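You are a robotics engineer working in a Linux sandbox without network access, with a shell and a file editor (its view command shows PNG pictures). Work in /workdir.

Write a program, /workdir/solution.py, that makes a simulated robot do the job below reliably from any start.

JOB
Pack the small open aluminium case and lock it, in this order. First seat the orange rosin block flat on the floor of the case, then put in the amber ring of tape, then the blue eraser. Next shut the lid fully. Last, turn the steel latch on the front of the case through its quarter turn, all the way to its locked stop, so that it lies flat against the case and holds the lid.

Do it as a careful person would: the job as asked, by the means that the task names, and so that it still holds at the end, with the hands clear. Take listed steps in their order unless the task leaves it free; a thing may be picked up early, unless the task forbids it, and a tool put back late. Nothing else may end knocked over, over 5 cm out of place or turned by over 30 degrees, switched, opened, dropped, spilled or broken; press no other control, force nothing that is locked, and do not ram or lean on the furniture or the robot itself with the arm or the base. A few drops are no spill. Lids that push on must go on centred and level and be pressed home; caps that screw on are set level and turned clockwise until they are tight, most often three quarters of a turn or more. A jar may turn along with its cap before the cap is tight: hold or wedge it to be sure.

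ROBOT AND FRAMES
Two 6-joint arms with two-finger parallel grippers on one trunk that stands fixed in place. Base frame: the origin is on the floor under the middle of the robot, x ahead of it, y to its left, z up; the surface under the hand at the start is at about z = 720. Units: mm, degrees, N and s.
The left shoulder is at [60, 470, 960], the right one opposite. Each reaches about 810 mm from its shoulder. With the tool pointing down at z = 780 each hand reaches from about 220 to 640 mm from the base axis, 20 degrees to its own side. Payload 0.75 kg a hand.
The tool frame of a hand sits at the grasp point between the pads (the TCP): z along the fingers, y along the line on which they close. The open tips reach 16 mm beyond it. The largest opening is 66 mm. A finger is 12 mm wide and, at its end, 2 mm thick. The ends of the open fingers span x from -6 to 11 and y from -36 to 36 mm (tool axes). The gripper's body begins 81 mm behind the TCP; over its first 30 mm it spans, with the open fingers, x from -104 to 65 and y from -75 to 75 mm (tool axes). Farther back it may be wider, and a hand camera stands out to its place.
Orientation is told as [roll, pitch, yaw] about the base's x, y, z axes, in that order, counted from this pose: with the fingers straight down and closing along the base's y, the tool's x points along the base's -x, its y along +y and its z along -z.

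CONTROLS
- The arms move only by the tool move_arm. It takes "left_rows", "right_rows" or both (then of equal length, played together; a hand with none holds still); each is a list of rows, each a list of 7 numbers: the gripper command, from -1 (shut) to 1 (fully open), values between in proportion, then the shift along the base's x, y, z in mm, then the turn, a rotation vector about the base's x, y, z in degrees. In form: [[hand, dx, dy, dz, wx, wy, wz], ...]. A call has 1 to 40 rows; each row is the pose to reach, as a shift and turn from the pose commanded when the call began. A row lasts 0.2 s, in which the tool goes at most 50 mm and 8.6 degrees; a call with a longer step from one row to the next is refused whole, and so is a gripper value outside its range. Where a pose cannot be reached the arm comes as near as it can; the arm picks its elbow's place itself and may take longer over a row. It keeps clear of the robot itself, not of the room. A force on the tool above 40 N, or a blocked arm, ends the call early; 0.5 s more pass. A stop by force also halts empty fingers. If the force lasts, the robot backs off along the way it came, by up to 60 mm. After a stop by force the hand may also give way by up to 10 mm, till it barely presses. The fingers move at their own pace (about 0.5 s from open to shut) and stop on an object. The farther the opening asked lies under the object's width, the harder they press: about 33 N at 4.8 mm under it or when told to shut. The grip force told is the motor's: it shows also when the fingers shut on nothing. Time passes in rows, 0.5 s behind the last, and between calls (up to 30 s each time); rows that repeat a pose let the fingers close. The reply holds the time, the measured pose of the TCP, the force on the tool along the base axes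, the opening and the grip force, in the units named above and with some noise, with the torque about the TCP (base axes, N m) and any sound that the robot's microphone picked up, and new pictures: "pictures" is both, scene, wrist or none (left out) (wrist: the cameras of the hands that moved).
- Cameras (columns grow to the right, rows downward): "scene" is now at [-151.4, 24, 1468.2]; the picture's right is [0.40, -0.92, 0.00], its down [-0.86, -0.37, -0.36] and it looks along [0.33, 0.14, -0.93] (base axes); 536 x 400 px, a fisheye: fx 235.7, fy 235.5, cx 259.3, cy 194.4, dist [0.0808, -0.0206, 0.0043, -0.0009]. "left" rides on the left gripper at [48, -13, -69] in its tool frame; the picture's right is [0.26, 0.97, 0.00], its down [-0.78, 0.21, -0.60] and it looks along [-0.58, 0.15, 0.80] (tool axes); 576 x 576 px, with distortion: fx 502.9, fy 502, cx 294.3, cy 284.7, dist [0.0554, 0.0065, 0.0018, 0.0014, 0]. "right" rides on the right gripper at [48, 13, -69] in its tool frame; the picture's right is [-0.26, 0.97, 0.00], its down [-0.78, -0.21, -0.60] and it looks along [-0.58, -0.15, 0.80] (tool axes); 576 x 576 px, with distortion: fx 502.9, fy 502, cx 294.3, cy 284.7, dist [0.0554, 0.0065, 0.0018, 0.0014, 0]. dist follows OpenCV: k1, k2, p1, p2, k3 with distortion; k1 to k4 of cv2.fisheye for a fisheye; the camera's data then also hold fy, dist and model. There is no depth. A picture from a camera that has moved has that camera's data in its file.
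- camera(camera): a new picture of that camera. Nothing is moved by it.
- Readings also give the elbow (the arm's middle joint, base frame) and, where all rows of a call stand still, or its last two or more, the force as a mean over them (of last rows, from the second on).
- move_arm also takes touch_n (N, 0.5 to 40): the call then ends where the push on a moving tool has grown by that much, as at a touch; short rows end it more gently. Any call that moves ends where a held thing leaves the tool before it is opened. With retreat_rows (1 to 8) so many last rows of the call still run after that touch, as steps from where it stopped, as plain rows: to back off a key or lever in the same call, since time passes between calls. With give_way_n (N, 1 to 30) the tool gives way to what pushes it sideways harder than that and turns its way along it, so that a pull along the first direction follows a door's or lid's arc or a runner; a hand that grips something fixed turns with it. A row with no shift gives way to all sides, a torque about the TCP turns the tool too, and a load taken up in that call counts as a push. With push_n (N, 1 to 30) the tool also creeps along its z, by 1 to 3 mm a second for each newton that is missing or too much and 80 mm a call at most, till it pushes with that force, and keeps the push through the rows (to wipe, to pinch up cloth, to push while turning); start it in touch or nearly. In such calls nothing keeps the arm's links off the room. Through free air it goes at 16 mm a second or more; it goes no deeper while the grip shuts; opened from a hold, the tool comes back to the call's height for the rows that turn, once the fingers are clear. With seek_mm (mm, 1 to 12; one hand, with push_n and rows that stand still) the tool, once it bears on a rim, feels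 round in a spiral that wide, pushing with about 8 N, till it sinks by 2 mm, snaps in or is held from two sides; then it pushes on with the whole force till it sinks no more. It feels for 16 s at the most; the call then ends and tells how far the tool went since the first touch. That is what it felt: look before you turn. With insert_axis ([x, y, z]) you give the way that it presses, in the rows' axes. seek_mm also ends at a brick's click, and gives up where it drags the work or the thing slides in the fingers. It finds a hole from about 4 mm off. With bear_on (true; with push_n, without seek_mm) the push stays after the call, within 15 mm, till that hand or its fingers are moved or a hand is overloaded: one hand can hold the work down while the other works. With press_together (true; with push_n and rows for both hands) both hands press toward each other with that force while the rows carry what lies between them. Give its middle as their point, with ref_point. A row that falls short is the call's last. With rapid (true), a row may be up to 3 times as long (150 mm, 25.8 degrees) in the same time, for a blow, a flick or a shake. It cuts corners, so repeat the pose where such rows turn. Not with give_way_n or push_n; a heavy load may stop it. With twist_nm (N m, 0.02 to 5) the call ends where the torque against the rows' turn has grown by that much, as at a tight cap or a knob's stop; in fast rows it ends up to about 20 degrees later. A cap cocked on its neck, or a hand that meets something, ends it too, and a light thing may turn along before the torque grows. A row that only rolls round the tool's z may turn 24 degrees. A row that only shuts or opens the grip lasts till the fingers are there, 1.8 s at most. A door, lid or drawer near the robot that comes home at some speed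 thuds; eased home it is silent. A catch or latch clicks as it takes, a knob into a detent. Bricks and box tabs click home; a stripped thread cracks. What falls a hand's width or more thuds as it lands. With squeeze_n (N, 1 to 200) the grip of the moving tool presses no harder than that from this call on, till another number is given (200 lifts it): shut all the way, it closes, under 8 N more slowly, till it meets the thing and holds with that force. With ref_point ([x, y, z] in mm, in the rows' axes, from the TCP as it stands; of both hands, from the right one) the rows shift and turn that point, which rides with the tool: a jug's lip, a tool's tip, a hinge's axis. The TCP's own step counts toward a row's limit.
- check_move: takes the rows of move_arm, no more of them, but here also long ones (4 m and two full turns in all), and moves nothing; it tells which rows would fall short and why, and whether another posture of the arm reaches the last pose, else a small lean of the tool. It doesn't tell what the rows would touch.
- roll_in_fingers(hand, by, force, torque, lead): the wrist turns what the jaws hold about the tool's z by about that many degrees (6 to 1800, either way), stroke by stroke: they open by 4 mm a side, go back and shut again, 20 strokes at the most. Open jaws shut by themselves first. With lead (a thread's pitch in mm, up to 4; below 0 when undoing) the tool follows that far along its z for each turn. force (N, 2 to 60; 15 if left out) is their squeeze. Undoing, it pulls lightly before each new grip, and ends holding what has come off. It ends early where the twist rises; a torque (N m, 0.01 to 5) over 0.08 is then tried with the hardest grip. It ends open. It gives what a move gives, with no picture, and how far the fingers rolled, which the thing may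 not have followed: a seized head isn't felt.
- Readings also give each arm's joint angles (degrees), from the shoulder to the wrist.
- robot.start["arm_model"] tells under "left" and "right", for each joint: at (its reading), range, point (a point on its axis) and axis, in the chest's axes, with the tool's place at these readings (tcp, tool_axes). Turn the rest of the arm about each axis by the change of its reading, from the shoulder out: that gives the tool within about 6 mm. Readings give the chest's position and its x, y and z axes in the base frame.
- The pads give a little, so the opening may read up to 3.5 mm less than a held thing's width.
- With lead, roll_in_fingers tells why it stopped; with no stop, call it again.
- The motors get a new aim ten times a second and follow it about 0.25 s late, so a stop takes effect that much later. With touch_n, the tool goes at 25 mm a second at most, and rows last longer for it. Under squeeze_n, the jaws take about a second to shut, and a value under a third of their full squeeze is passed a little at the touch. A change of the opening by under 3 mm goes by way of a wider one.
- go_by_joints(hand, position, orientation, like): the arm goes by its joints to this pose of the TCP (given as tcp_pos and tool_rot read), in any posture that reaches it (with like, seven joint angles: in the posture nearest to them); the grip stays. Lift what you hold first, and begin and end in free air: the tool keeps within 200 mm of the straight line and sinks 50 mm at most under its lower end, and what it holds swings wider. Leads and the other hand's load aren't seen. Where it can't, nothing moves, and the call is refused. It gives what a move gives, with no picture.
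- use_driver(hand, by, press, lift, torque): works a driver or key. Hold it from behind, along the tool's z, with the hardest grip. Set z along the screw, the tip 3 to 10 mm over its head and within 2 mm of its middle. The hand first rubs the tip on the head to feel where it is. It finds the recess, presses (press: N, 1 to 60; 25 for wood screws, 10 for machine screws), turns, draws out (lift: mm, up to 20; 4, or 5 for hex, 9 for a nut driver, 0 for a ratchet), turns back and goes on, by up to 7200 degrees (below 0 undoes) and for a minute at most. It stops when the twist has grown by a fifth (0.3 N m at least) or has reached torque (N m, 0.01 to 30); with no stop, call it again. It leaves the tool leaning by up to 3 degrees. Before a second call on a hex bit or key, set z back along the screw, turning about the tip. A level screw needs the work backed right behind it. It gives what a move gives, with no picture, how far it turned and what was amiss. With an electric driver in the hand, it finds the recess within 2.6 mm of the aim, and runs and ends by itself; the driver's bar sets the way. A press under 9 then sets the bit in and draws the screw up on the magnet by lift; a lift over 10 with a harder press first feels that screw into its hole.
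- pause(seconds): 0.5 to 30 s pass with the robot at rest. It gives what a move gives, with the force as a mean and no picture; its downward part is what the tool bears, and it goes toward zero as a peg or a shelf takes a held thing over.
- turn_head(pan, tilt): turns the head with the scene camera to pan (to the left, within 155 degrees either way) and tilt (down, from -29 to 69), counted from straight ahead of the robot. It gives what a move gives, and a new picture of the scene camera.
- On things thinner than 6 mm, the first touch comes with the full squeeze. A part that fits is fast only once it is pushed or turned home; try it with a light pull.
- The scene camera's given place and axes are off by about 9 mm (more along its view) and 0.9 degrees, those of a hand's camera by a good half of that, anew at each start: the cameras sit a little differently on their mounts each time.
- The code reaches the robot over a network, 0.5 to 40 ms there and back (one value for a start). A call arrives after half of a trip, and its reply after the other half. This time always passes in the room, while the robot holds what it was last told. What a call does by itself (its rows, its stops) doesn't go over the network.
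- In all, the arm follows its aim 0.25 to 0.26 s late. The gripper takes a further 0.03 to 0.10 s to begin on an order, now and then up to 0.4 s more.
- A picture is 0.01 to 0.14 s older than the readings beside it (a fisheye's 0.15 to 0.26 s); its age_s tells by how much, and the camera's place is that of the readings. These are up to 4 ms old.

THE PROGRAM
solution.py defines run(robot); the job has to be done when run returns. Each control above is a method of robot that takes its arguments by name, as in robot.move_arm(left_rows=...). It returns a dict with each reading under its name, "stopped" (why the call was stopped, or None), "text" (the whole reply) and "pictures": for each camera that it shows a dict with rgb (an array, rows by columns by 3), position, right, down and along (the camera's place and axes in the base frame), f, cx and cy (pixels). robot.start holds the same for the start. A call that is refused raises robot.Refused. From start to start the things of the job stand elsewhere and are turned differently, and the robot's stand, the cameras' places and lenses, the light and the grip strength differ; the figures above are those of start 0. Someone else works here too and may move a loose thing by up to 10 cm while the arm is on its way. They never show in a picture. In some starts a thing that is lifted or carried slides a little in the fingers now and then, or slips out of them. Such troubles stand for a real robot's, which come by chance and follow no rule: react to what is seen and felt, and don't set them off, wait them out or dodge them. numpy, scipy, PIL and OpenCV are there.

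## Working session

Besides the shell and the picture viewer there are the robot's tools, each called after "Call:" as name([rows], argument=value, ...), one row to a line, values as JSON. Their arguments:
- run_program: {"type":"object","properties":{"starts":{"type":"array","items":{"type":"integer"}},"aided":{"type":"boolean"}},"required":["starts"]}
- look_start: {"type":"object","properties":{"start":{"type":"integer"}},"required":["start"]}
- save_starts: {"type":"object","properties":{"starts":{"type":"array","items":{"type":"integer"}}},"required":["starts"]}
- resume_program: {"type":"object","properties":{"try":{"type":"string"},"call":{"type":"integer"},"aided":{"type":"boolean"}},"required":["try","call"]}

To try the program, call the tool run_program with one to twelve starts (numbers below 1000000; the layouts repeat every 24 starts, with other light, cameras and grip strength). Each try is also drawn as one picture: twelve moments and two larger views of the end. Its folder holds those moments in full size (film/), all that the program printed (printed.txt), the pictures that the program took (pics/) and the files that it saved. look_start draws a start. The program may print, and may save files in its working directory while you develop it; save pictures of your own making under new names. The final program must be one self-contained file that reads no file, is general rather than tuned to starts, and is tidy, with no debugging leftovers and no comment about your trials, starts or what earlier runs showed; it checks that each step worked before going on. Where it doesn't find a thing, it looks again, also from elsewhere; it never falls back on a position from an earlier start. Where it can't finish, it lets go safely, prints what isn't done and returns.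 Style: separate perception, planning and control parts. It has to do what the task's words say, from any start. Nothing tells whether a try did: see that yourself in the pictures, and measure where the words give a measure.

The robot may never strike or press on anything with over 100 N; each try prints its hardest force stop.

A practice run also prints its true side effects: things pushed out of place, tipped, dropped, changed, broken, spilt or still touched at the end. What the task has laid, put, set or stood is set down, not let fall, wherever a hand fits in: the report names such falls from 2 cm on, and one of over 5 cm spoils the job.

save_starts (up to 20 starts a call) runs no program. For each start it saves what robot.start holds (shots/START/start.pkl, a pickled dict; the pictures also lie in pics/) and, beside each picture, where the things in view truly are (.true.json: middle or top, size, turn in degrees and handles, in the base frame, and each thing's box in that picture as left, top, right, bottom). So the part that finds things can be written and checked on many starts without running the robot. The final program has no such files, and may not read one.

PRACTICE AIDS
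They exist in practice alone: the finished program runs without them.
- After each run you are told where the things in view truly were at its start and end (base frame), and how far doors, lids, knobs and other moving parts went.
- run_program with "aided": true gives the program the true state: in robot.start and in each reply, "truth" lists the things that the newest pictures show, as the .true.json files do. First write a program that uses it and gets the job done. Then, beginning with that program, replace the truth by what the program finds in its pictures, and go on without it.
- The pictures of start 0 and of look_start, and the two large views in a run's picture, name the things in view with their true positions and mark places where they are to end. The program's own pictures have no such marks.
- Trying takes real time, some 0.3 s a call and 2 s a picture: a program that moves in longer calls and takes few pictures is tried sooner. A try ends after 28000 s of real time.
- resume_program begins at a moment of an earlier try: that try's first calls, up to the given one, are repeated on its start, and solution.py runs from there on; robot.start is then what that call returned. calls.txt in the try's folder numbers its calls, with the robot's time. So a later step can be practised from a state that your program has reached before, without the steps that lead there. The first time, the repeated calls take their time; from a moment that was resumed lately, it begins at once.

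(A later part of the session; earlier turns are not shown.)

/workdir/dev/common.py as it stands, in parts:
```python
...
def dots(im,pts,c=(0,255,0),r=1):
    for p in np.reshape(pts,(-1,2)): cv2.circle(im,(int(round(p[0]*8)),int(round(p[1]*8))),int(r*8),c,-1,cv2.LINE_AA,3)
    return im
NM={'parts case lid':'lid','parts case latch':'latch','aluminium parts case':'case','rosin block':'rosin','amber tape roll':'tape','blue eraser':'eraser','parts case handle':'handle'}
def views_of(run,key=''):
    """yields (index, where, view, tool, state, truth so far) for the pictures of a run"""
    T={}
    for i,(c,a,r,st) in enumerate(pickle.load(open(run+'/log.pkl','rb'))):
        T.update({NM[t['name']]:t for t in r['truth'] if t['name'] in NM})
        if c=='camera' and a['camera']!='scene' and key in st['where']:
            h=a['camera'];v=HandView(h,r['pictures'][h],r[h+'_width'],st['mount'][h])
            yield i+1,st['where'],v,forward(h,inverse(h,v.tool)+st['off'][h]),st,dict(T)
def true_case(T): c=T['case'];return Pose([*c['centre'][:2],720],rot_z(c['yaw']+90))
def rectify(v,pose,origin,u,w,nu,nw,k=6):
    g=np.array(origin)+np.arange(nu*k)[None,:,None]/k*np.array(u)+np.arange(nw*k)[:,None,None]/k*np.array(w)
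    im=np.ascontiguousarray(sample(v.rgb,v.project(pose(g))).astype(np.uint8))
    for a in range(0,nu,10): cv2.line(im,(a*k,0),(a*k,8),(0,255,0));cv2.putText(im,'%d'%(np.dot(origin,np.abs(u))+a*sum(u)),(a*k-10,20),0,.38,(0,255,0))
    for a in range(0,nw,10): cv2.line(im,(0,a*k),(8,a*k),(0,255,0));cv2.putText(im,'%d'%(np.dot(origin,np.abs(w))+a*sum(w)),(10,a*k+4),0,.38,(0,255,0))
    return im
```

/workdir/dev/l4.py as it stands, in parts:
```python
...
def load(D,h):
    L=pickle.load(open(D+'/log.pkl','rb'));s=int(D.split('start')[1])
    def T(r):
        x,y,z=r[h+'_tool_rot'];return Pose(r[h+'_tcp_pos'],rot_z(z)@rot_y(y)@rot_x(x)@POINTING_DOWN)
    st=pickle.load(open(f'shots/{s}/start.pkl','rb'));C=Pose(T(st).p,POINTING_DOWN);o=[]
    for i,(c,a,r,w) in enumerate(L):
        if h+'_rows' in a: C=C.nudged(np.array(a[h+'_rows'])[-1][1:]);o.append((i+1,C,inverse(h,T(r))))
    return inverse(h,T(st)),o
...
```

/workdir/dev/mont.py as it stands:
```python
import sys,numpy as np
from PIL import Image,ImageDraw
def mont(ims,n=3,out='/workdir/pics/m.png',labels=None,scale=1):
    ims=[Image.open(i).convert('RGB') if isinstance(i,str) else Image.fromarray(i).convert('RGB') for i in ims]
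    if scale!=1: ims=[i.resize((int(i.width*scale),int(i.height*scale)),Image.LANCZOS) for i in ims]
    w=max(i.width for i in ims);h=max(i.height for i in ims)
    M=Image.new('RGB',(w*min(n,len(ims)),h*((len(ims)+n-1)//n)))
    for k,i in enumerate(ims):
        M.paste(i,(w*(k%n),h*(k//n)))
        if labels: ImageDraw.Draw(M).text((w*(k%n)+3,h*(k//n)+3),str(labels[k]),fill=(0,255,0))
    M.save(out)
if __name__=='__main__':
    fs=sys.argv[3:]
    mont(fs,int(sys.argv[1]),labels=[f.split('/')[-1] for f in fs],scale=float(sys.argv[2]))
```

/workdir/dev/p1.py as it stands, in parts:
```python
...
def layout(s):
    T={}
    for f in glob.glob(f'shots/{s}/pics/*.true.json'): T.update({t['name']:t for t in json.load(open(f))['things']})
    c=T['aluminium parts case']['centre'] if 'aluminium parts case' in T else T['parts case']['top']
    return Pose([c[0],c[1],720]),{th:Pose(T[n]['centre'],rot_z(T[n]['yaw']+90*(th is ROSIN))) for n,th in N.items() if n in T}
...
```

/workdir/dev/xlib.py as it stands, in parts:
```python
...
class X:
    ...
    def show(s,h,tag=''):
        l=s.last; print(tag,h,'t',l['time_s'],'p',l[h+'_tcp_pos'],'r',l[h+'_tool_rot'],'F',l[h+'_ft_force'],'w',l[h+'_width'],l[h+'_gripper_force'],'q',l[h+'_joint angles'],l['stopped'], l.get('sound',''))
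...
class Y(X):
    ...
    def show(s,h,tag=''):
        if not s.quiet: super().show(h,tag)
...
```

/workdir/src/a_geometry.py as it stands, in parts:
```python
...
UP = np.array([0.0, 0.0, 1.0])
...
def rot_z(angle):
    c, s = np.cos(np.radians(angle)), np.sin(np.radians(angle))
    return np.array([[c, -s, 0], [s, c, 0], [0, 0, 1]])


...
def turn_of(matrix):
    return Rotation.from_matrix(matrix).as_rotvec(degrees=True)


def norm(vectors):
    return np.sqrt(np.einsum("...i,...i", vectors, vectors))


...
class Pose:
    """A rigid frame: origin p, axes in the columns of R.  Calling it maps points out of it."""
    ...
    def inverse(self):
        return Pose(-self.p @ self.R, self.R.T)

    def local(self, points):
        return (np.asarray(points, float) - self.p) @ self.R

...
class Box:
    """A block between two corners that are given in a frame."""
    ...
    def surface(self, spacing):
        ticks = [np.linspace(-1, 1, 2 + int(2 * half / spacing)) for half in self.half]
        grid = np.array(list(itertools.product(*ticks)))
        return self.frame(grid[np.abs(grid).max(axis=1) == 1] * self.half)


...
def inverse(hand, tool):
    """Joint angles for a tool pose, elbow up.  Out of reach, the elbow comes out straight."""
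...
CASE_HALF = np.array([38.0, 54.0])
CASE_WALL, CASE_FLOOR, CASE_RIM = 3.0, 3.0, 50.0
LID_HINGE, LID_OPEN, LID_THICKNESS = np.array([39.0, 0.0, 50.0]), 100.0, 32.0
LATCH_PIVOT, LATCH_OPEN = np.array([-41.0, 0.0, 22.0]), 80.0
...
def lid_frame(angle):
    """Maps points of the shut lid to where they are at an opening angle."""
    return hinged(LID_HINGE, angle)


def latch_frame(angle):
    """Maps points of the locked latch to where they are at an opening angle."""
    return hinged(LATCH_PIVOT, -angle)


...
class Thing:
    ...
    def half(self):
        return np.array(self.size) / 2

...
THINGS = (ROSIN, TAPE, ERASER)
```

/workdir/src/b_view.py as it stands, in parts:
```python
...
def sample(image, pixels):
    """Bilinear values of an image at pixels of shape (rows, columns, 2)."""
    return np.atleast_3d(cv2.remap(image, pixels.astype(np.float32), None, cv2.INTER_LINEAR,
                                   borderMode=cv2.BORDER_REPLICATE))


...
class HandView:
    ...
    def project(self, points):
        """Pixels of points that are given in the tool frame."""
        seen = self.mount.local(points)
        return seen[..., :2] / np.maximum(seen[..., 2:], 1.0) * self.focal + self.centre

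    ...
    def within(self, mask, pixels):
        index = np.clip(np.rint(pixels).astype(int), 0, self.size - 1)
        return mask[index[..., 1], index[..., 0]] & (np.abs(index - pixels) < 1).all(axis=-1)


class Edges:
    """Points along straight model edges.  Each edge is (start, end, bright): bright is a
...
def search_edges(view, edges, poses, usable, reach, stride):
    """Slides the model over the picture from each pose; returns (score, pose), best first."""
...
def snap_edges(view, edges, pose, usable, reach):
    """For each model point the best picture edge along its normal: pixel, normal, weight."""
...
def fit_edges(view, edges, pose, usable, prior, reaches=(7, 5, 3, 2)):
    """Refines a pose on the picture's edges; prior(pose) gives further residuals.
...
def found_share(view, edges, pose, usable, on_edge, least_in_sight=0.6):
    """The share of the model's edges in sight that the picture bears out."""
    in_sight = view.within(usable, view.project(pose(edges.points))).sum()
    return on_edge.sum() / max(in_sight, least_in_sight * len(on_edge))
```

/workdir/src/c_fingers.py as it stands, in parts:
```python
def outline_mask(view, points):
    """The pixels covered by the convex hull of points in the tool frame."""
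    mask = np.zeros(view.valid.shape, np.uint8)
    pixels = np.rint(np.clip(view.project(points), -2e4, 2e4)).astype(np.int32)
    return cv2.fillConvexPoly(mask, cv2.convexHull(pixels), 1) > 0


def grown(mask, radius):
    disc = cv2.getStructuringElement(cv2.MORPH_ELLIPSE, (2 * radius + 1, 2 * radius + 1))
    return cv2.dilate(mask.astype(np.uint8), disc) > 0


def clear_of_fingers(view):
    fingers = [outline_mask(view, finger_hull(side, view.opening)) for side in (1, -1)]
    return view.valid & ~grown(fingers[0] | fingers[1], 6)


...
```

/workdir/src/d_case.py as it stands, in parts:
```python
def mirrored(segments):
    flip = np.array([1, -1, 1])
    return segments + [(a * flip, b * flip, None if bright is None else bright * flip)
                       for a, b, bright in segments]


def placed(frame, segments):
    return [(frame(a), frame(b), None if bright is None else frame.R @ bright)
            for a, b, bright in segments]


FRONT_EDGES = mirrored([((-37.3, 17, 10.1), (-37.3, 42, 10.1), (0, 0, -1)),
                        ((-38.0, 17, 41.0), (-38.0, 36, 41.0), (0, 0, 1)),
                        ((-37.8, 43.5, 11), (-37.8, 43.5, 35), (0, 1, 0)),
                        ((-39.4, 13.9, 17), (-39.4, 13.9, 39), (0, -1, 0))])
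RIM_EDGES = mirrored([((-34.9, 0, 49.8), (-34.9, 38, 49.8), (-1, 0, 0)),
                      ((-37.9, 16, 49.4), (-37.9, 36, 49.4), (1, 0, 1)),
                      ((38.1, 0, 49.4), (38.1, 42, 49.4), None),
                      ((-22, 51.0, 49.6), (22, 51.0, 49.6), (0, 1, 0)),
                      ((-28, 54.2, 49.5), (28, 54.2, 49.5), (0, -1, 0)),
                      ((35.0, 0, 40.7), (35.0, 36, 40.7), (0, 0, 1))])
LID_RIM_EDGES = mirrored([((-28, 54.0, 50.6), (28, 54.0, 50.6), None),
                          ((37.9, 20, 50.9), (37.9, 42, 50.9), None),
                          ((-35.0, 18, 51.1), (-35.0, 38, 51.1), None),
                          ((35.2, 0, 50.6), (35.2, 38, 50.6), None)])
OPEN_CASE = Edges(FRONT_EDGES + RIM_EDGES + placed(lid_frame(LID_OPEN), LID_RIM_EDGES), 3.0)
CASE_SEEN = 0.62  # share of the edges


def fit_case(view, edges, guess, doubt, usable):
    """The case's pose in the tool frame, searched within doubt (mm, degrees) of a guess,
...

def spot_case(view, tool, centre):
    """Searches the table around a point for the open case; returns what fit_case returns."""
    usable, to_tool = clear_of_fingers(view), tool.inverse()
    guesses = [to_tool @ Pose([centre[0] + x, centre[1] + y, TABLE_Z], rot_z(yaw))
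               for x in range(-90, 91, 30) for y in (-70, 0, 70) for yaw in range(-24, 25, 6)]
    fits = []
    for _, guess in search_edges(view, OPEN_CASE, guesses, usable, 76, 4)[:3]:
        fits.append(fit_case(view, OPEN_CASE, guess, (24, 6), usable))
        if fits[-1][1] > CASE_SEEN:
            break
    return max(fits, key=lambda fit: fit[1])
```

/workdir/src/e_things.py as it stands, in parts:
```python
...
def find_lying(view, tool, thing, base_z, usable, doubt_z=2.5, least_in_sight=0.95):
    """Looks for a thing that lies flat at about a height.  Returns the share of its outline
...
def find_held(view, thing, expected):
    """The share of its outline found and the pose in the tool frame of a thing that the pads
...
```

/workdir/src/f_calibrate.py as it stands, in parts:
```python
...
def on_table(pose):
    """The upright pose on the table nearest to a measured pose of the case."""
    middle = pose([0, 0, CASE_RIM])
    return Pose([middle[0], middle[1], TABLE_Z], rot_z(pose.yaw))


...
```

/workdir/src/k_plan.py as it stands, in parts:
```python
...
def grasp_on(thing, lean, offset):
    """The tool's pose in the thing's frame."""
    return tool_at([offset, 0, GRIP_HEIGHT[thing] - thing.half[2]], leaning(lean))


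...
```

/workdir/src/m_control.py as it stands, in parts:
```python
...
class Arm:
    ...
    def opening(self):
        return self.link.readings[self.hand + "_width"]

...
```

View /workdir/pics/m.png

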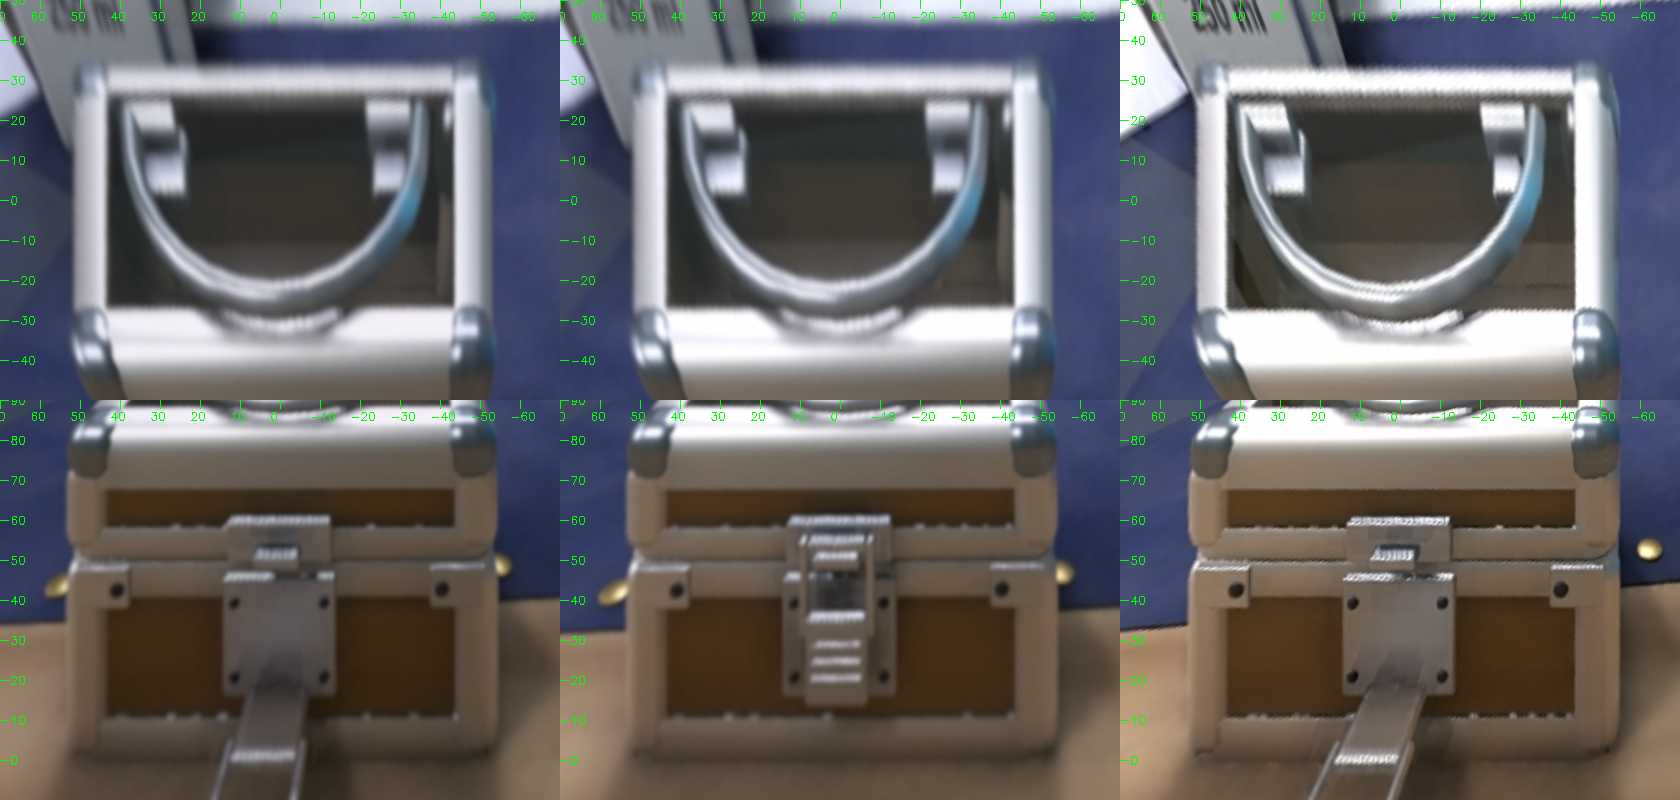

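```bash
cd /workdir && cat > dev/s3.py <<'EOF'
from common import *
ims=[]
LID=mirrored([((-38.0, 16, 67.7), (-38.0, 42, 67.7), (0, 0, 1)),((-38.0, 16, 57.8), (-38.0, 42, 57.8), (0, 0, -1)),((-37.8, 43.5, 59), (-37.8, 43.5, 67), (0, 1, 0)),
 ((-27.2,18,82),(-27.2,40,82),(-1,0,0)),((26.0,0,82),(26.0,20,82),(1,0,0)),((-24,43.3,82),(15,43.3,82),(0,1,0))])
E=Edges(FRONT_EDGES+LID,2.0)
for run in ('runs/012_start17','runs/012_start0'):
  for i,w,v,tool,st,T in views_of(run):
    if T['lid']['now']>5: continue
    g=tool.inverse()@true_case(T)
    p,sh=fit_case(v,E,g,(12,4),clear_of_fingers(v))
    f,n,wt=snap_edges(v,E,p,clear_of_fingers(v),3);m=((f-v.project(p(E.points)))*n).sum(1)
    print(i,round(sh,2),(g.inverse()@p).p,turn_of((g.inverse()@p).R),np.array([np.average(m[E.segment==s],weights=wt[E.segment==s]+1e-6) for s in range(8,20)]).round(1))
    L=p@latch_frame(T['latch']['now'])
    ims.append(np.vstack([rectify(v,L,(x,20,70),(0,-1,0),(0,0,-1),40,60,6) for x in (-44,-47)]))
mont(ims,6)
EOF
python3 dev/s3.py
```

```text
122 0.87 [1.5  0.2  0.23] [-0.29 -0.31  0.09] [-0.5 -1.   0.2 -0.2  0.  -0.3 -0.2 -1.1 -0.2 -0.4  0.2 -0. ]
134 0.86 [1.37 0.73 0.35] [-0.38 -0.32  0.29] [-0.4 -1.   0.1 -0.2  0.  -0.3 -0.3 -1.4 -0.  -0.3  0.2 -0.1]
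136 0.86 [-1.54  1.99  0.22] [ 0.39 -0.    0.71] [-0.3 -1.   0.4  0.   0.1 -0.1 -0.1 -0.5 -0.8  0.   0.1 -0.8]
131 0.91 [ 1.57 -1.68  0.5 ] [ 0.11 -0.35  0.17] [-0.2 -0.8 -0.2  0.4  0.2 -0.2  0.1 -0.9 -0.   0.2  0.2  0.1]
143 0.91 [ 1.29 -2.29  0.4 ] [ 0.08 -0.42 -0.6 ] [-0.1 -1.   0.   0.3  0.2 -0.2  0.1 -0.9 -0.1  0.2  0.1  0.1]
145 0.87 [ 0.9  -1.82  1.76] [ 0.28 -0.38 -0.13] [ 0.1 -0.9  0.2  0.8  0.4  0.1 -0.1 -0.4 -0.8  0.6  0.3 -0.4]
```

View /workdir/pics/m.png

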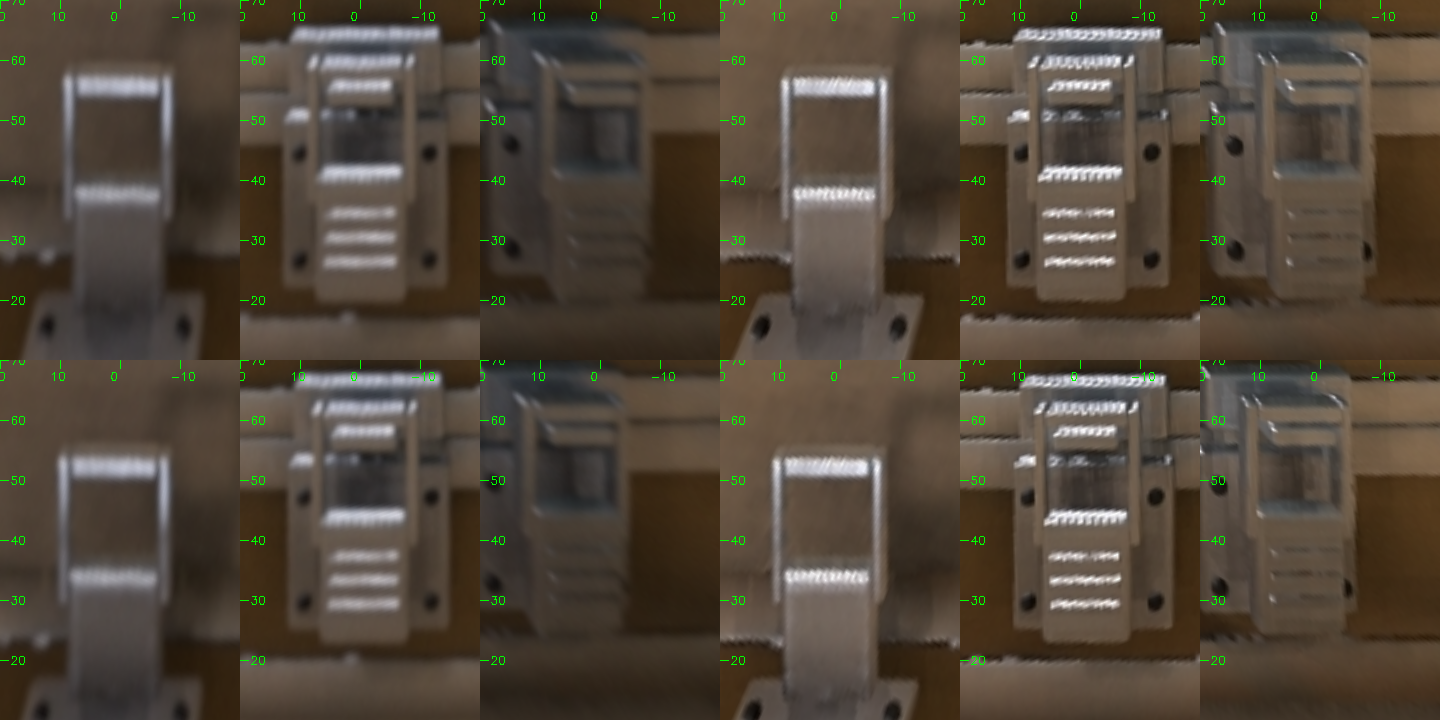

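```bash
cd /workdir && cat > dev/s4.py <<'EOF'
from p1 import *
seen={}
for s in range(24):
    T={}
    for f in glob.glob(f'shots/{s}/pics/*.true.json'): T.update({t['name']:t for t in json.load(open(f))['things']})
    case,P=layout(s)
    print(s,case.p[:2].astype(int),[tuple(int(x) for x in p.p[:2]) for p in P.values()],[(n[:12],[int(x) for x in t.get('centre',t.get('top',[0]))]) for n,t in T.items() if n not in NM and n!='parts case' and t.get('centre',t.get('top',[999]))[0]<660])
EOF
python3 dev/s4.py | cut -c1-260
cat > dev/s5.py <<'EOF'
from common import *
ims=[]
for run in ('runs/012_start17','runs/012_start0'):
  k=0
  for i,w,v,tool,st,T in views_of(run,'in_hand'):
    k+=1
    if k%2: continue
    th=THINGS[k//2-1];sh,ih=find_held(v,th,grasp_on(th,20,0).inverse())
    us=clear_of_fingers(v)&~grown(outline_mask(v,ih(th.hull)),8)
    g=tool.inverse()@Pose(*st['case'])
    p,sh=fit_case(v,OPEN_CASE,g,(12,3),us)
    px=v.project(p(OPEN_CASE.points))
    print(i,round(sh,2),v.within(us,px).mean().round(2),on_table(tool@p).p-st['case'][0],(tool@p)([0,0,50])[2].round(1),turn_of((g.inverse()@p).R))
    ims.append(dots(v.rgb.astype(np.uint8),px,r=2))
mont(ims,3,scale=.7)
EOF
python3 dev/s5.py
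```

```text
0 [470   0] [(426, -242), (271, -17), (267, 97)] [('navy curtain', [574, -482, 1033])]
1 [470   0] [(375, -84), (390, 49), (397, 167)] [('navy curtain', [574, -482, 1033])]
2 [420  50] [(353, -44), (244, -29), (362, 264)] [('toothpick po', [659, -176, 784]), ('navy curtain', [524, -432, 1033]), ('toothpick po', [659, -176, 752])]
3 [470 -50] [(365, -151), (291, 154)] [('glass screen', [602, 121, 720]), ('repair book ', [595, 288, 734]), ('repair book', [595, 288, 727]), ('navy curtain', [574, -532, 1033])]
4 [470 -50] [(321, -284), (384, 76), (263, 35)] [('navy curtain', [574, -532, 1033])]
5 [470 -50] [(311, -233), (241, 56), (403, 156)] [('glass screen', [602, 121, 720]), ('navy curtain', [574, -532, 1033]), ('repair book ', [595, 288, 734]), ('repair book', [595, 288, 727]), ('steel parts ', [540, 405, 728])]
6 [470 -50] [(258, -142), (239, 63), (291, 144)] [('glass screen', [602, 121, 720]), ('repair book ', [595, 288, 734]), ('repair book', [595, 288, 727]), ('steel parts ', [540, 405, 728])]
7 [470   0] [(294, -47), (341, 90), (336, 177)] [('navy curtain', [574, -482, 1033]), ('glass screen', [602, 171, 720])]
8 [420   0] [(266, -82), (328, 35), (258, 160)] []
9 [420  50] [(362, -163), (278, 56), (286, 246)] [('sealed clean', [629, 123, 788]), ('glass screen', [552, 221, 720]), ('navy curtain', [524, -432, 1033])]
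10 [420 -50] [(288, -207), (289, 43), (348, 106)] [('navy curtain', [524, -532, 1033]), ('glass screen', [552, 121, 720]), ('sealed clean', [629, 23, 788]), ('toothpick po', [659, -276, 784]), ('toothpick', [655, -265, 753])]
11 [420 -50] [(313, -183), (263, 69), (294, -6)] [('navy curtain', [524, -532, 1033]), ('glass screen', [552, 121, 720]), ('sealed clean', [629, 23, 788]), ('repair book ', [545, 288, 734]), ('repair book', [545, 288, 727]), ('toothpick po', [659, -276, 784])]
12 [420   0] [(296, -208), (265, 139)] [('glass screen', [552, 171, 720]), ('sealed clean', [629, 74, 788]), ('navy curtain', [525, -482, 1033]), ('repair book ', [545, 338, 734]), ('repair book', [545, 338, 727]), ('white wiping', [643, 213, 724]), ('toothpic
13 [470   0] [(388, -53), (332, 82), (389, 172)] [('navy curtain', [574, -482, 1033]), ('glass screen', [602, 171, 720])]
14 [470 -50] [(366, -133), (321, 1), (440, 199)] [('glass screen', [602, 121, 720]), ('navy curtain', [574, -532, 1033]), ('repair book ', [595, 288, 734]), ('repair book', [595, 288, 727])]
15 [470   0] [(296, -125), (338, 155), (419, 144)] [('glass screen', [602, 171, 720]), ('repair book ', [595, 338, 734]), ('repair book', [595, 338, 727]), ('steel parts ', [540, 455, 728])]
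16 [420   0] [(295, -82), (246, 52), (292, 182)] [('navy curtain', [525, -482, 1033]), ('glass screen', [552, 171, 720]), ('sealed clean', [629, 74, 788]), ('toothpick po', [659, -226, 784]), ('repair book ', [545, 338, 734]), ('repair book', [545, 338, 727]),
17 [520   0] [(416, -220), (289, -25), (483, 234)] [('glass screen', [652, 171, 720])]
18 [420  50] [(282, -163), (246, -62)] [('navy curtain', [524, -432, 1033]), ('toothpick po', [659, -176, 784]), ('glass screen', [552, 221, 720]), ('sealed clean', [629, 123, 788]), ('toothpick', [655, -165, 753]), ('toothpick po', [659, -176, 752])]
19 [470   0] [(413, -232), (440, 107)] [('glass screen', [602, 171, 720]), ('repair book ', [595, 338, 734]), ('repair book', [595, 338, 727]), ('steel parts ', [540, 455, 728])]
20 [470   0] [(365, -162), (264, -49), (391, 255)] [('navy curtain', [574, -482, 1033]), ('glass screen', [602, 171, 720]), ('repair book ', [595, 338, 734])]
21 [420 -50] [(349, -269), (363, 69)] [('navy curtain', [524, -532, 1033]), ('glass screen', [552, 121, 720]), ('sealed clean', [629, 23, 788]), ('repair book ', [545, 288, 734]), ('toothpick po', [659, -276, 784]), ('repair book', [545, 288, 727]), ('toothpic
22 [420  50] [(375, -198), (319, 72)] [('navy curtain', [524, -432, 1033]), ('glass screen', [552, 221, 720]), ('sealed clean', [629, 123, 788]), ('repair book ', [545, 388, 734]), ('repair book', [545, 388, 727]), ('toothpick po', [659, -176, 784]), ('toothpi
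23 [420  50] [(322, 33), (247, 96), (283, 162)] [('repair book ', [545, 388, 734]), ('repair book', [545, 388, 727]), ('glass screen', [552, 221, 720]), ('steel parts ', [490, 505, 728]), ('sealed clean', [629, 124, 788]), ('white wiping', [643, 263, 724])]
48 0.26 0.19 [ 0.17 -0.88  0.  ] 770.8 [-0.03  1.03  0.39]
74 0.34 0.32 [7.58 6.34 0.  ] 759.0 [0.86 0.69 0.73]
100 0.17 0.26 [-41.96   4.2    0.  ] 761.6 [ 1.15 -0.09  0.05]
54 0.32 0.22 [-0.45  0.26  0.  ] 770.0 [ 0.18 -0.05 -0.01]
80 0.23 0.4 [9.96 1.26 0.  ] 770.1 [-2.97 -0.47  0.07]
110 0.21 0.37 [19.58 -1.71  0.  ] 771.4 [ 0.21 -0.55 -0.2 ]
```

View /workdir/pics/m.png

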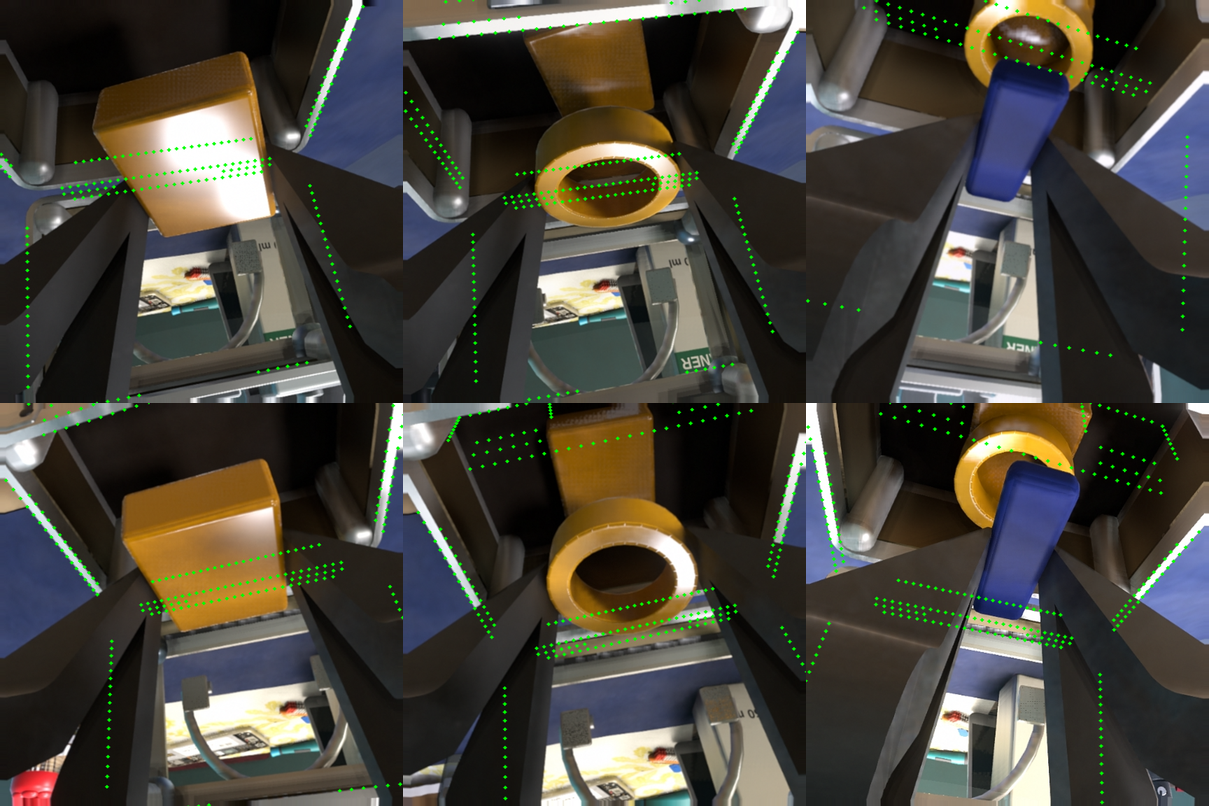

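```bash
cd /workdir && python3 - <<'EOF'
import re
p='src/d_case.py';s=open(p).read()
s=s.replace('''OPEN_CASE = Edges(FRONT_EDGES + RIM_EDGES + placed(lid_frame(LID_OPEN), LID_RIM_EDGES), 3.0)
CASE_SEEN = 0.62  # share of the edges

''','''LID_OUTSIDE_EDGES = mirrored([((-38.0, 16, 67.6), (-38.0, 42, 67.6), (0, 0, 1)),
                              ((-38.0, 16, 58.3), (-38.0, 42, 58.3), (0, 0, -1)),
                              ((-37.8, 43.5, 59), (-37.8, 43.5, 67), (0, 1, 0)),
                              ((-27.2, 18, 82.0), (-27.2, 40, 82.0), (-1, 0, 0)),
                              ((26.0, 0, 82.0), (26.0, 20, 82.0), (1, 0, 0)),
                              ((-24, 43.3, 82.0), (15, 43.3, 82.0), (0, 1, 0))])
LATCH_BARS = np.array([[(-42.3, y, z) for y in range(-5, 6, 2)] for z in (40.0, 58.1)])
CASE_SEEN = 0.62  # share of the edges


def lid_segments(angle):
    return placed(lid_frame(angle), LID_OUTSIDE_EDGES if angle < 30 else LID_RIM_EDGES)


def case_edges(lid_angle):
    """The edges that show from the front; with None, those that show whatever the lid does."""
    if lid_angle is None:
        return Edges(FRONT_EDGES, 2.0)
    return Edges(FRONT_EDGES + RIM_EDGES * (lid_angle > 70) + lid_segments(lid_angle), 3.0)

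''')
s=s.replace('''def spot_case(view, tool, centre):
    """Searches the table around a point for the open case; returns what fit_case returns."""
    usable, to_tool = clear_of_fingers(view), tool.inverse()
''','''def spot_case(view, tool, edges, centre, usable):
    """Searches the table around a point for the case; returns what fit_case returns."""
    to_tool = tool.inverse()
''').replace('OPEN_CASE','edges')
s+='''

def confirm_case(view, edges, guess, usable):
    """Like fit_case, for a close picture that shows few edges: the pose stays near the guess."""
    def prior(pose):
        change = guess.inverse() @ pose
        return np.append((change(UP * CASE_RIM) - UP * CASE_RIM) / [2.0, 2.0, 1.0],
                         turn_of(change.R) / 0.5)

    scale = view.focal[0] / norm(guess(UP * CASE_RIM) - view.mount.p)
    starts = [guess @ Pose([x, y, 0]) for x in range(-6, 7, 2) for y in range(-6, 7, 2)]
    start = search_edges(view, edges, starts, usable, 0, int(scale))[0][1]
    pose, on_edge = fit_edges(view, edges, start, usable, prior, scale * np.array([2, 1.4, 1.0]))
    return pose, found_share(view, edges, pose, usable, on_edge, 0.12)


def measure_lid(view, case, usable):
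    """The lid's opening angle; case is the case's pose in the tool frame."""
    return max((search_edges(view, Edges(lid_segments(angle), 3.0), [case], usable, 0, 2)[0][0],
                angle) for angle in range(0, int(LID_OPEN) + 1))[1]


def measure_latch(view, case):
    """The latch's opening angle, from its two gleaming cross bars; None if they do not show."""
    grey = view.shade.mean(axis=2)

    def gleam(angle):
        pixels = view.project(case(latch_frame(angle)(LATCH_BARS)))
        across = 0.22 * (pixels[0, -1] - pixels[0, 0])[::-1] * [1, -1]
        beside = np.maximum(sample(grey, pixels + across), sample(grey, pixels - across))
        return (sample(grey, pixels) - beside).mean(axis=1).min()

    strength, angle = max((gleam(angle), angle) for angle in range(-5, int(LATCH_OPEN) + 8))
    return angle if strength > 0.12 else None
'''
open(p,'w').write(s)
p='src/e_things.py';s=open(p).read()
s+='''

def outside_of_case(view, case):
    """The pixels that the case's body does not cover; case is its pose in the tool frame."""
    return ~outline_mask(view, Box(case, (*-CASE_HALF, 0), (*CASE_HALF, CASE_RIM)).surface(200))


def inside_of_case(view, case):
    """The pixels that show the inside of the case through its opening."""
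    inner = CASE_HALF - CASE_WALL - 1.5
    return outline_mask(view, Box(case, (*-inner, CASE_RIM), (*inner, CASE_RIM)).surface(200))


def find_ring_on(view, case, ring, base_z, usable):
    """Looks in the case for a ring by the edges of its top, which show even on a thing of its
    own colour.  Returns the share of them that was found and its pose in the case's frame."""
    segments = [(rot_z(a) @ point, rot_z(a + 15) @ point, None) for a in range(0, 360, 15)
                for point in ([ring.half[0], 0, ring.half[2]], [ring.bore / 2, 0, ring.half[2]])]
    edges, to_case = Edges(segments, 3.0), case.inverse()
    height = base_z + ring.half[2]

    def prior(pose):
        pose = to_case @ pose
        return np.append(turn_of(pose.R) / 2.0, (pose.p[2] - height) / 1.5)

    guess = case @ Pose(UP * height)
    scale = view.focal[0] / norm(guess.p - view.mount.p)
    pose = search_edges(view, edges, [guess], usable, int(32 * scale), 2)[0][1]
    pose, on_edge = fit_edges(view, edges, pose, usable, prior, (4, 3, 2))
    return found_share(view, edges, pose, usable, on_edge), to_case @ pose


def find_packed(view, tool, case, thing, base_z, usable):
    """Looks in the case for a thing that rests at about a height above the table.  Returns
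    the share of its outline that was found and its pose in the case's frame."""
    seen_case = tool.inverse() @ case
    usable = usable & inside_of_case(view, seen_case)
    if thing.bore:
        return find_ring_on(view, seen_case, thing, base_z, usable)
    share, pose = find_lying(view, tool, thing, case.p[2] + base_z, usable, 1.5, 0.45)
    return share, None if pose is None else case.inverse() @ pose
'''
open(p,'w').write(s)
EOF
sed -i 's/OPEN_CASE/case_edges(100)/g' dev/s5.py
sed -i 's/p,sh=fit_case(v,case_edges(100),g,(12,3),us)/p,sh=confirm_case(v,case_edges(100),g,us);print([round(confirm_case(v,case_edges(100),g@Pose(d),us)[1],2) for d in ((15,0,0),(-15,0,0),(0,15,0),(40,0,0),(-40,10,0))])/' dev/s5.py
python3 dev/s5.py
cat > dev/s6.py <<'EOF'
from common import *
ims=[]
for run in ('runs/012_start17','runs/012_start0'):
  k=0
  for i,w,v,tool,st,T in views_of(run):
    us=clear_of_fingers(v)
    if T.get('lid',{'now':100})['now']<5:
        p,sh=fit_case(v,case_edges(None),tool.inverse()@Pose(*st['case']),(12,6),us)
        print(i,round(sh,2),measure_lid(v,p,us),measure_latch(v,p),T['latch']['now'])
    if 'inspect' in w:
        p,sh=fit_case(v,case_edges(100),tool.inverse()@Pose(*st['case']),(12,3),us)
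        im=v.rgb.astype(np.uint8);o=[]
        for th,z,n in zip(THINGS,(3,19,31),('rosin','tape','eraser')):
            s,q=find_packed(v,tool,tool@p,th,z,us);o.append(round(s,2))
            if th is THINGS[k]: dots(im,v.project((p@q)(th.hull)));e=q.p-true_case(T).local(T[n]['centre'])
        k+=1;ims.append(im[60:360,150:450])
        print(i,round(sh,2),measure_lid(v,p,us),measure_latch(v,p),o,e)
mont(ims,6,scale=.9)
EOF
python3 dev/s6.py
```

```text
[np.float64(0.46), np.float64(0.63), np.float64(0.24), np.float64(0.25), np.float64(0.19)]
48 0.92 0.19 [ 0.46 -0.36  0.  ] 770.1 [-0.13  0.14 -0.03]
[np.float64(0.43), np.float64(0.74), np.float64(0.46), np.float64(0.28), np.float64(0.2)]
74 0.94 0.2 [ 0.47 -2.33  0.  ] 770.5 [-0.18 -0.1   0.14]
[np.float64(0.53), np.float64(0.61), np.float64(0.11), np.float64(0.28), np.float64(0.27)]
100 0.81 0.1 [ 0.01 -0.71  0.  ] 769.9 [-0.06 -0.03  0.02]
[np.float64(0.42), np.float64(0.8), np.float64(0.68), np.float64(0.29), np.float64(0.18)]
54 0.95 0.22 [-0.43  0.3   0.  ] 769.9 [ 0.07 -0.08 -0.03]
[np.float64(0.41), np.float64(0.94), np.float64(0.46), np.float64(0.35), np.float64(0.15)]
80 0.63 0.29 [ 5.15 -0.4   0.  ] 769.9 [ 0.03 -0.29 -0.12]
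[np.float64(0.44), np.float64(0.62), np.float64(0.1), np.float64(0.32), np.float64(0.22)]
110 0.91 0.13 [ 0.13 -1.74  0.  ] 771.4 [ 0.03  0.07 -0.03]
56 0.88 100 76 [np.float64(0.81), np.float64(0.17), 0.0] [-0.4   0.72 -0.02]
82 0.88 100 76 [np.float64(0.37), np.float64(0.87), 0.0] [0.35 0.14 0.15]
108 0.73 100 None [np.float64(0.35), np.float64(0.57), np.float64(0.75)] [0.51 0.56 0.39]
122 0.93 0 78 80.0
134 0.9 0 -2 0.0
136 0.9 0 None 0.0
62 0.82 100 None [np.float64(0.77), np.float64(0.27), 0.0] [0.25 0.23 0.38]
89 0.84 100 None [np.float64(0.42), np.float64(0.82), 0.0] [ 0.4  -0.2   0.13]
118 0.87 100 None [np.float64(0.48), np.float64(0.64), np.float64(0.73)] [0.29 0.14 0.4 ]
131 0.94 0 79 80.0
143 0.93 0 -2 0.1
145 0.92 0 None 0.1
```

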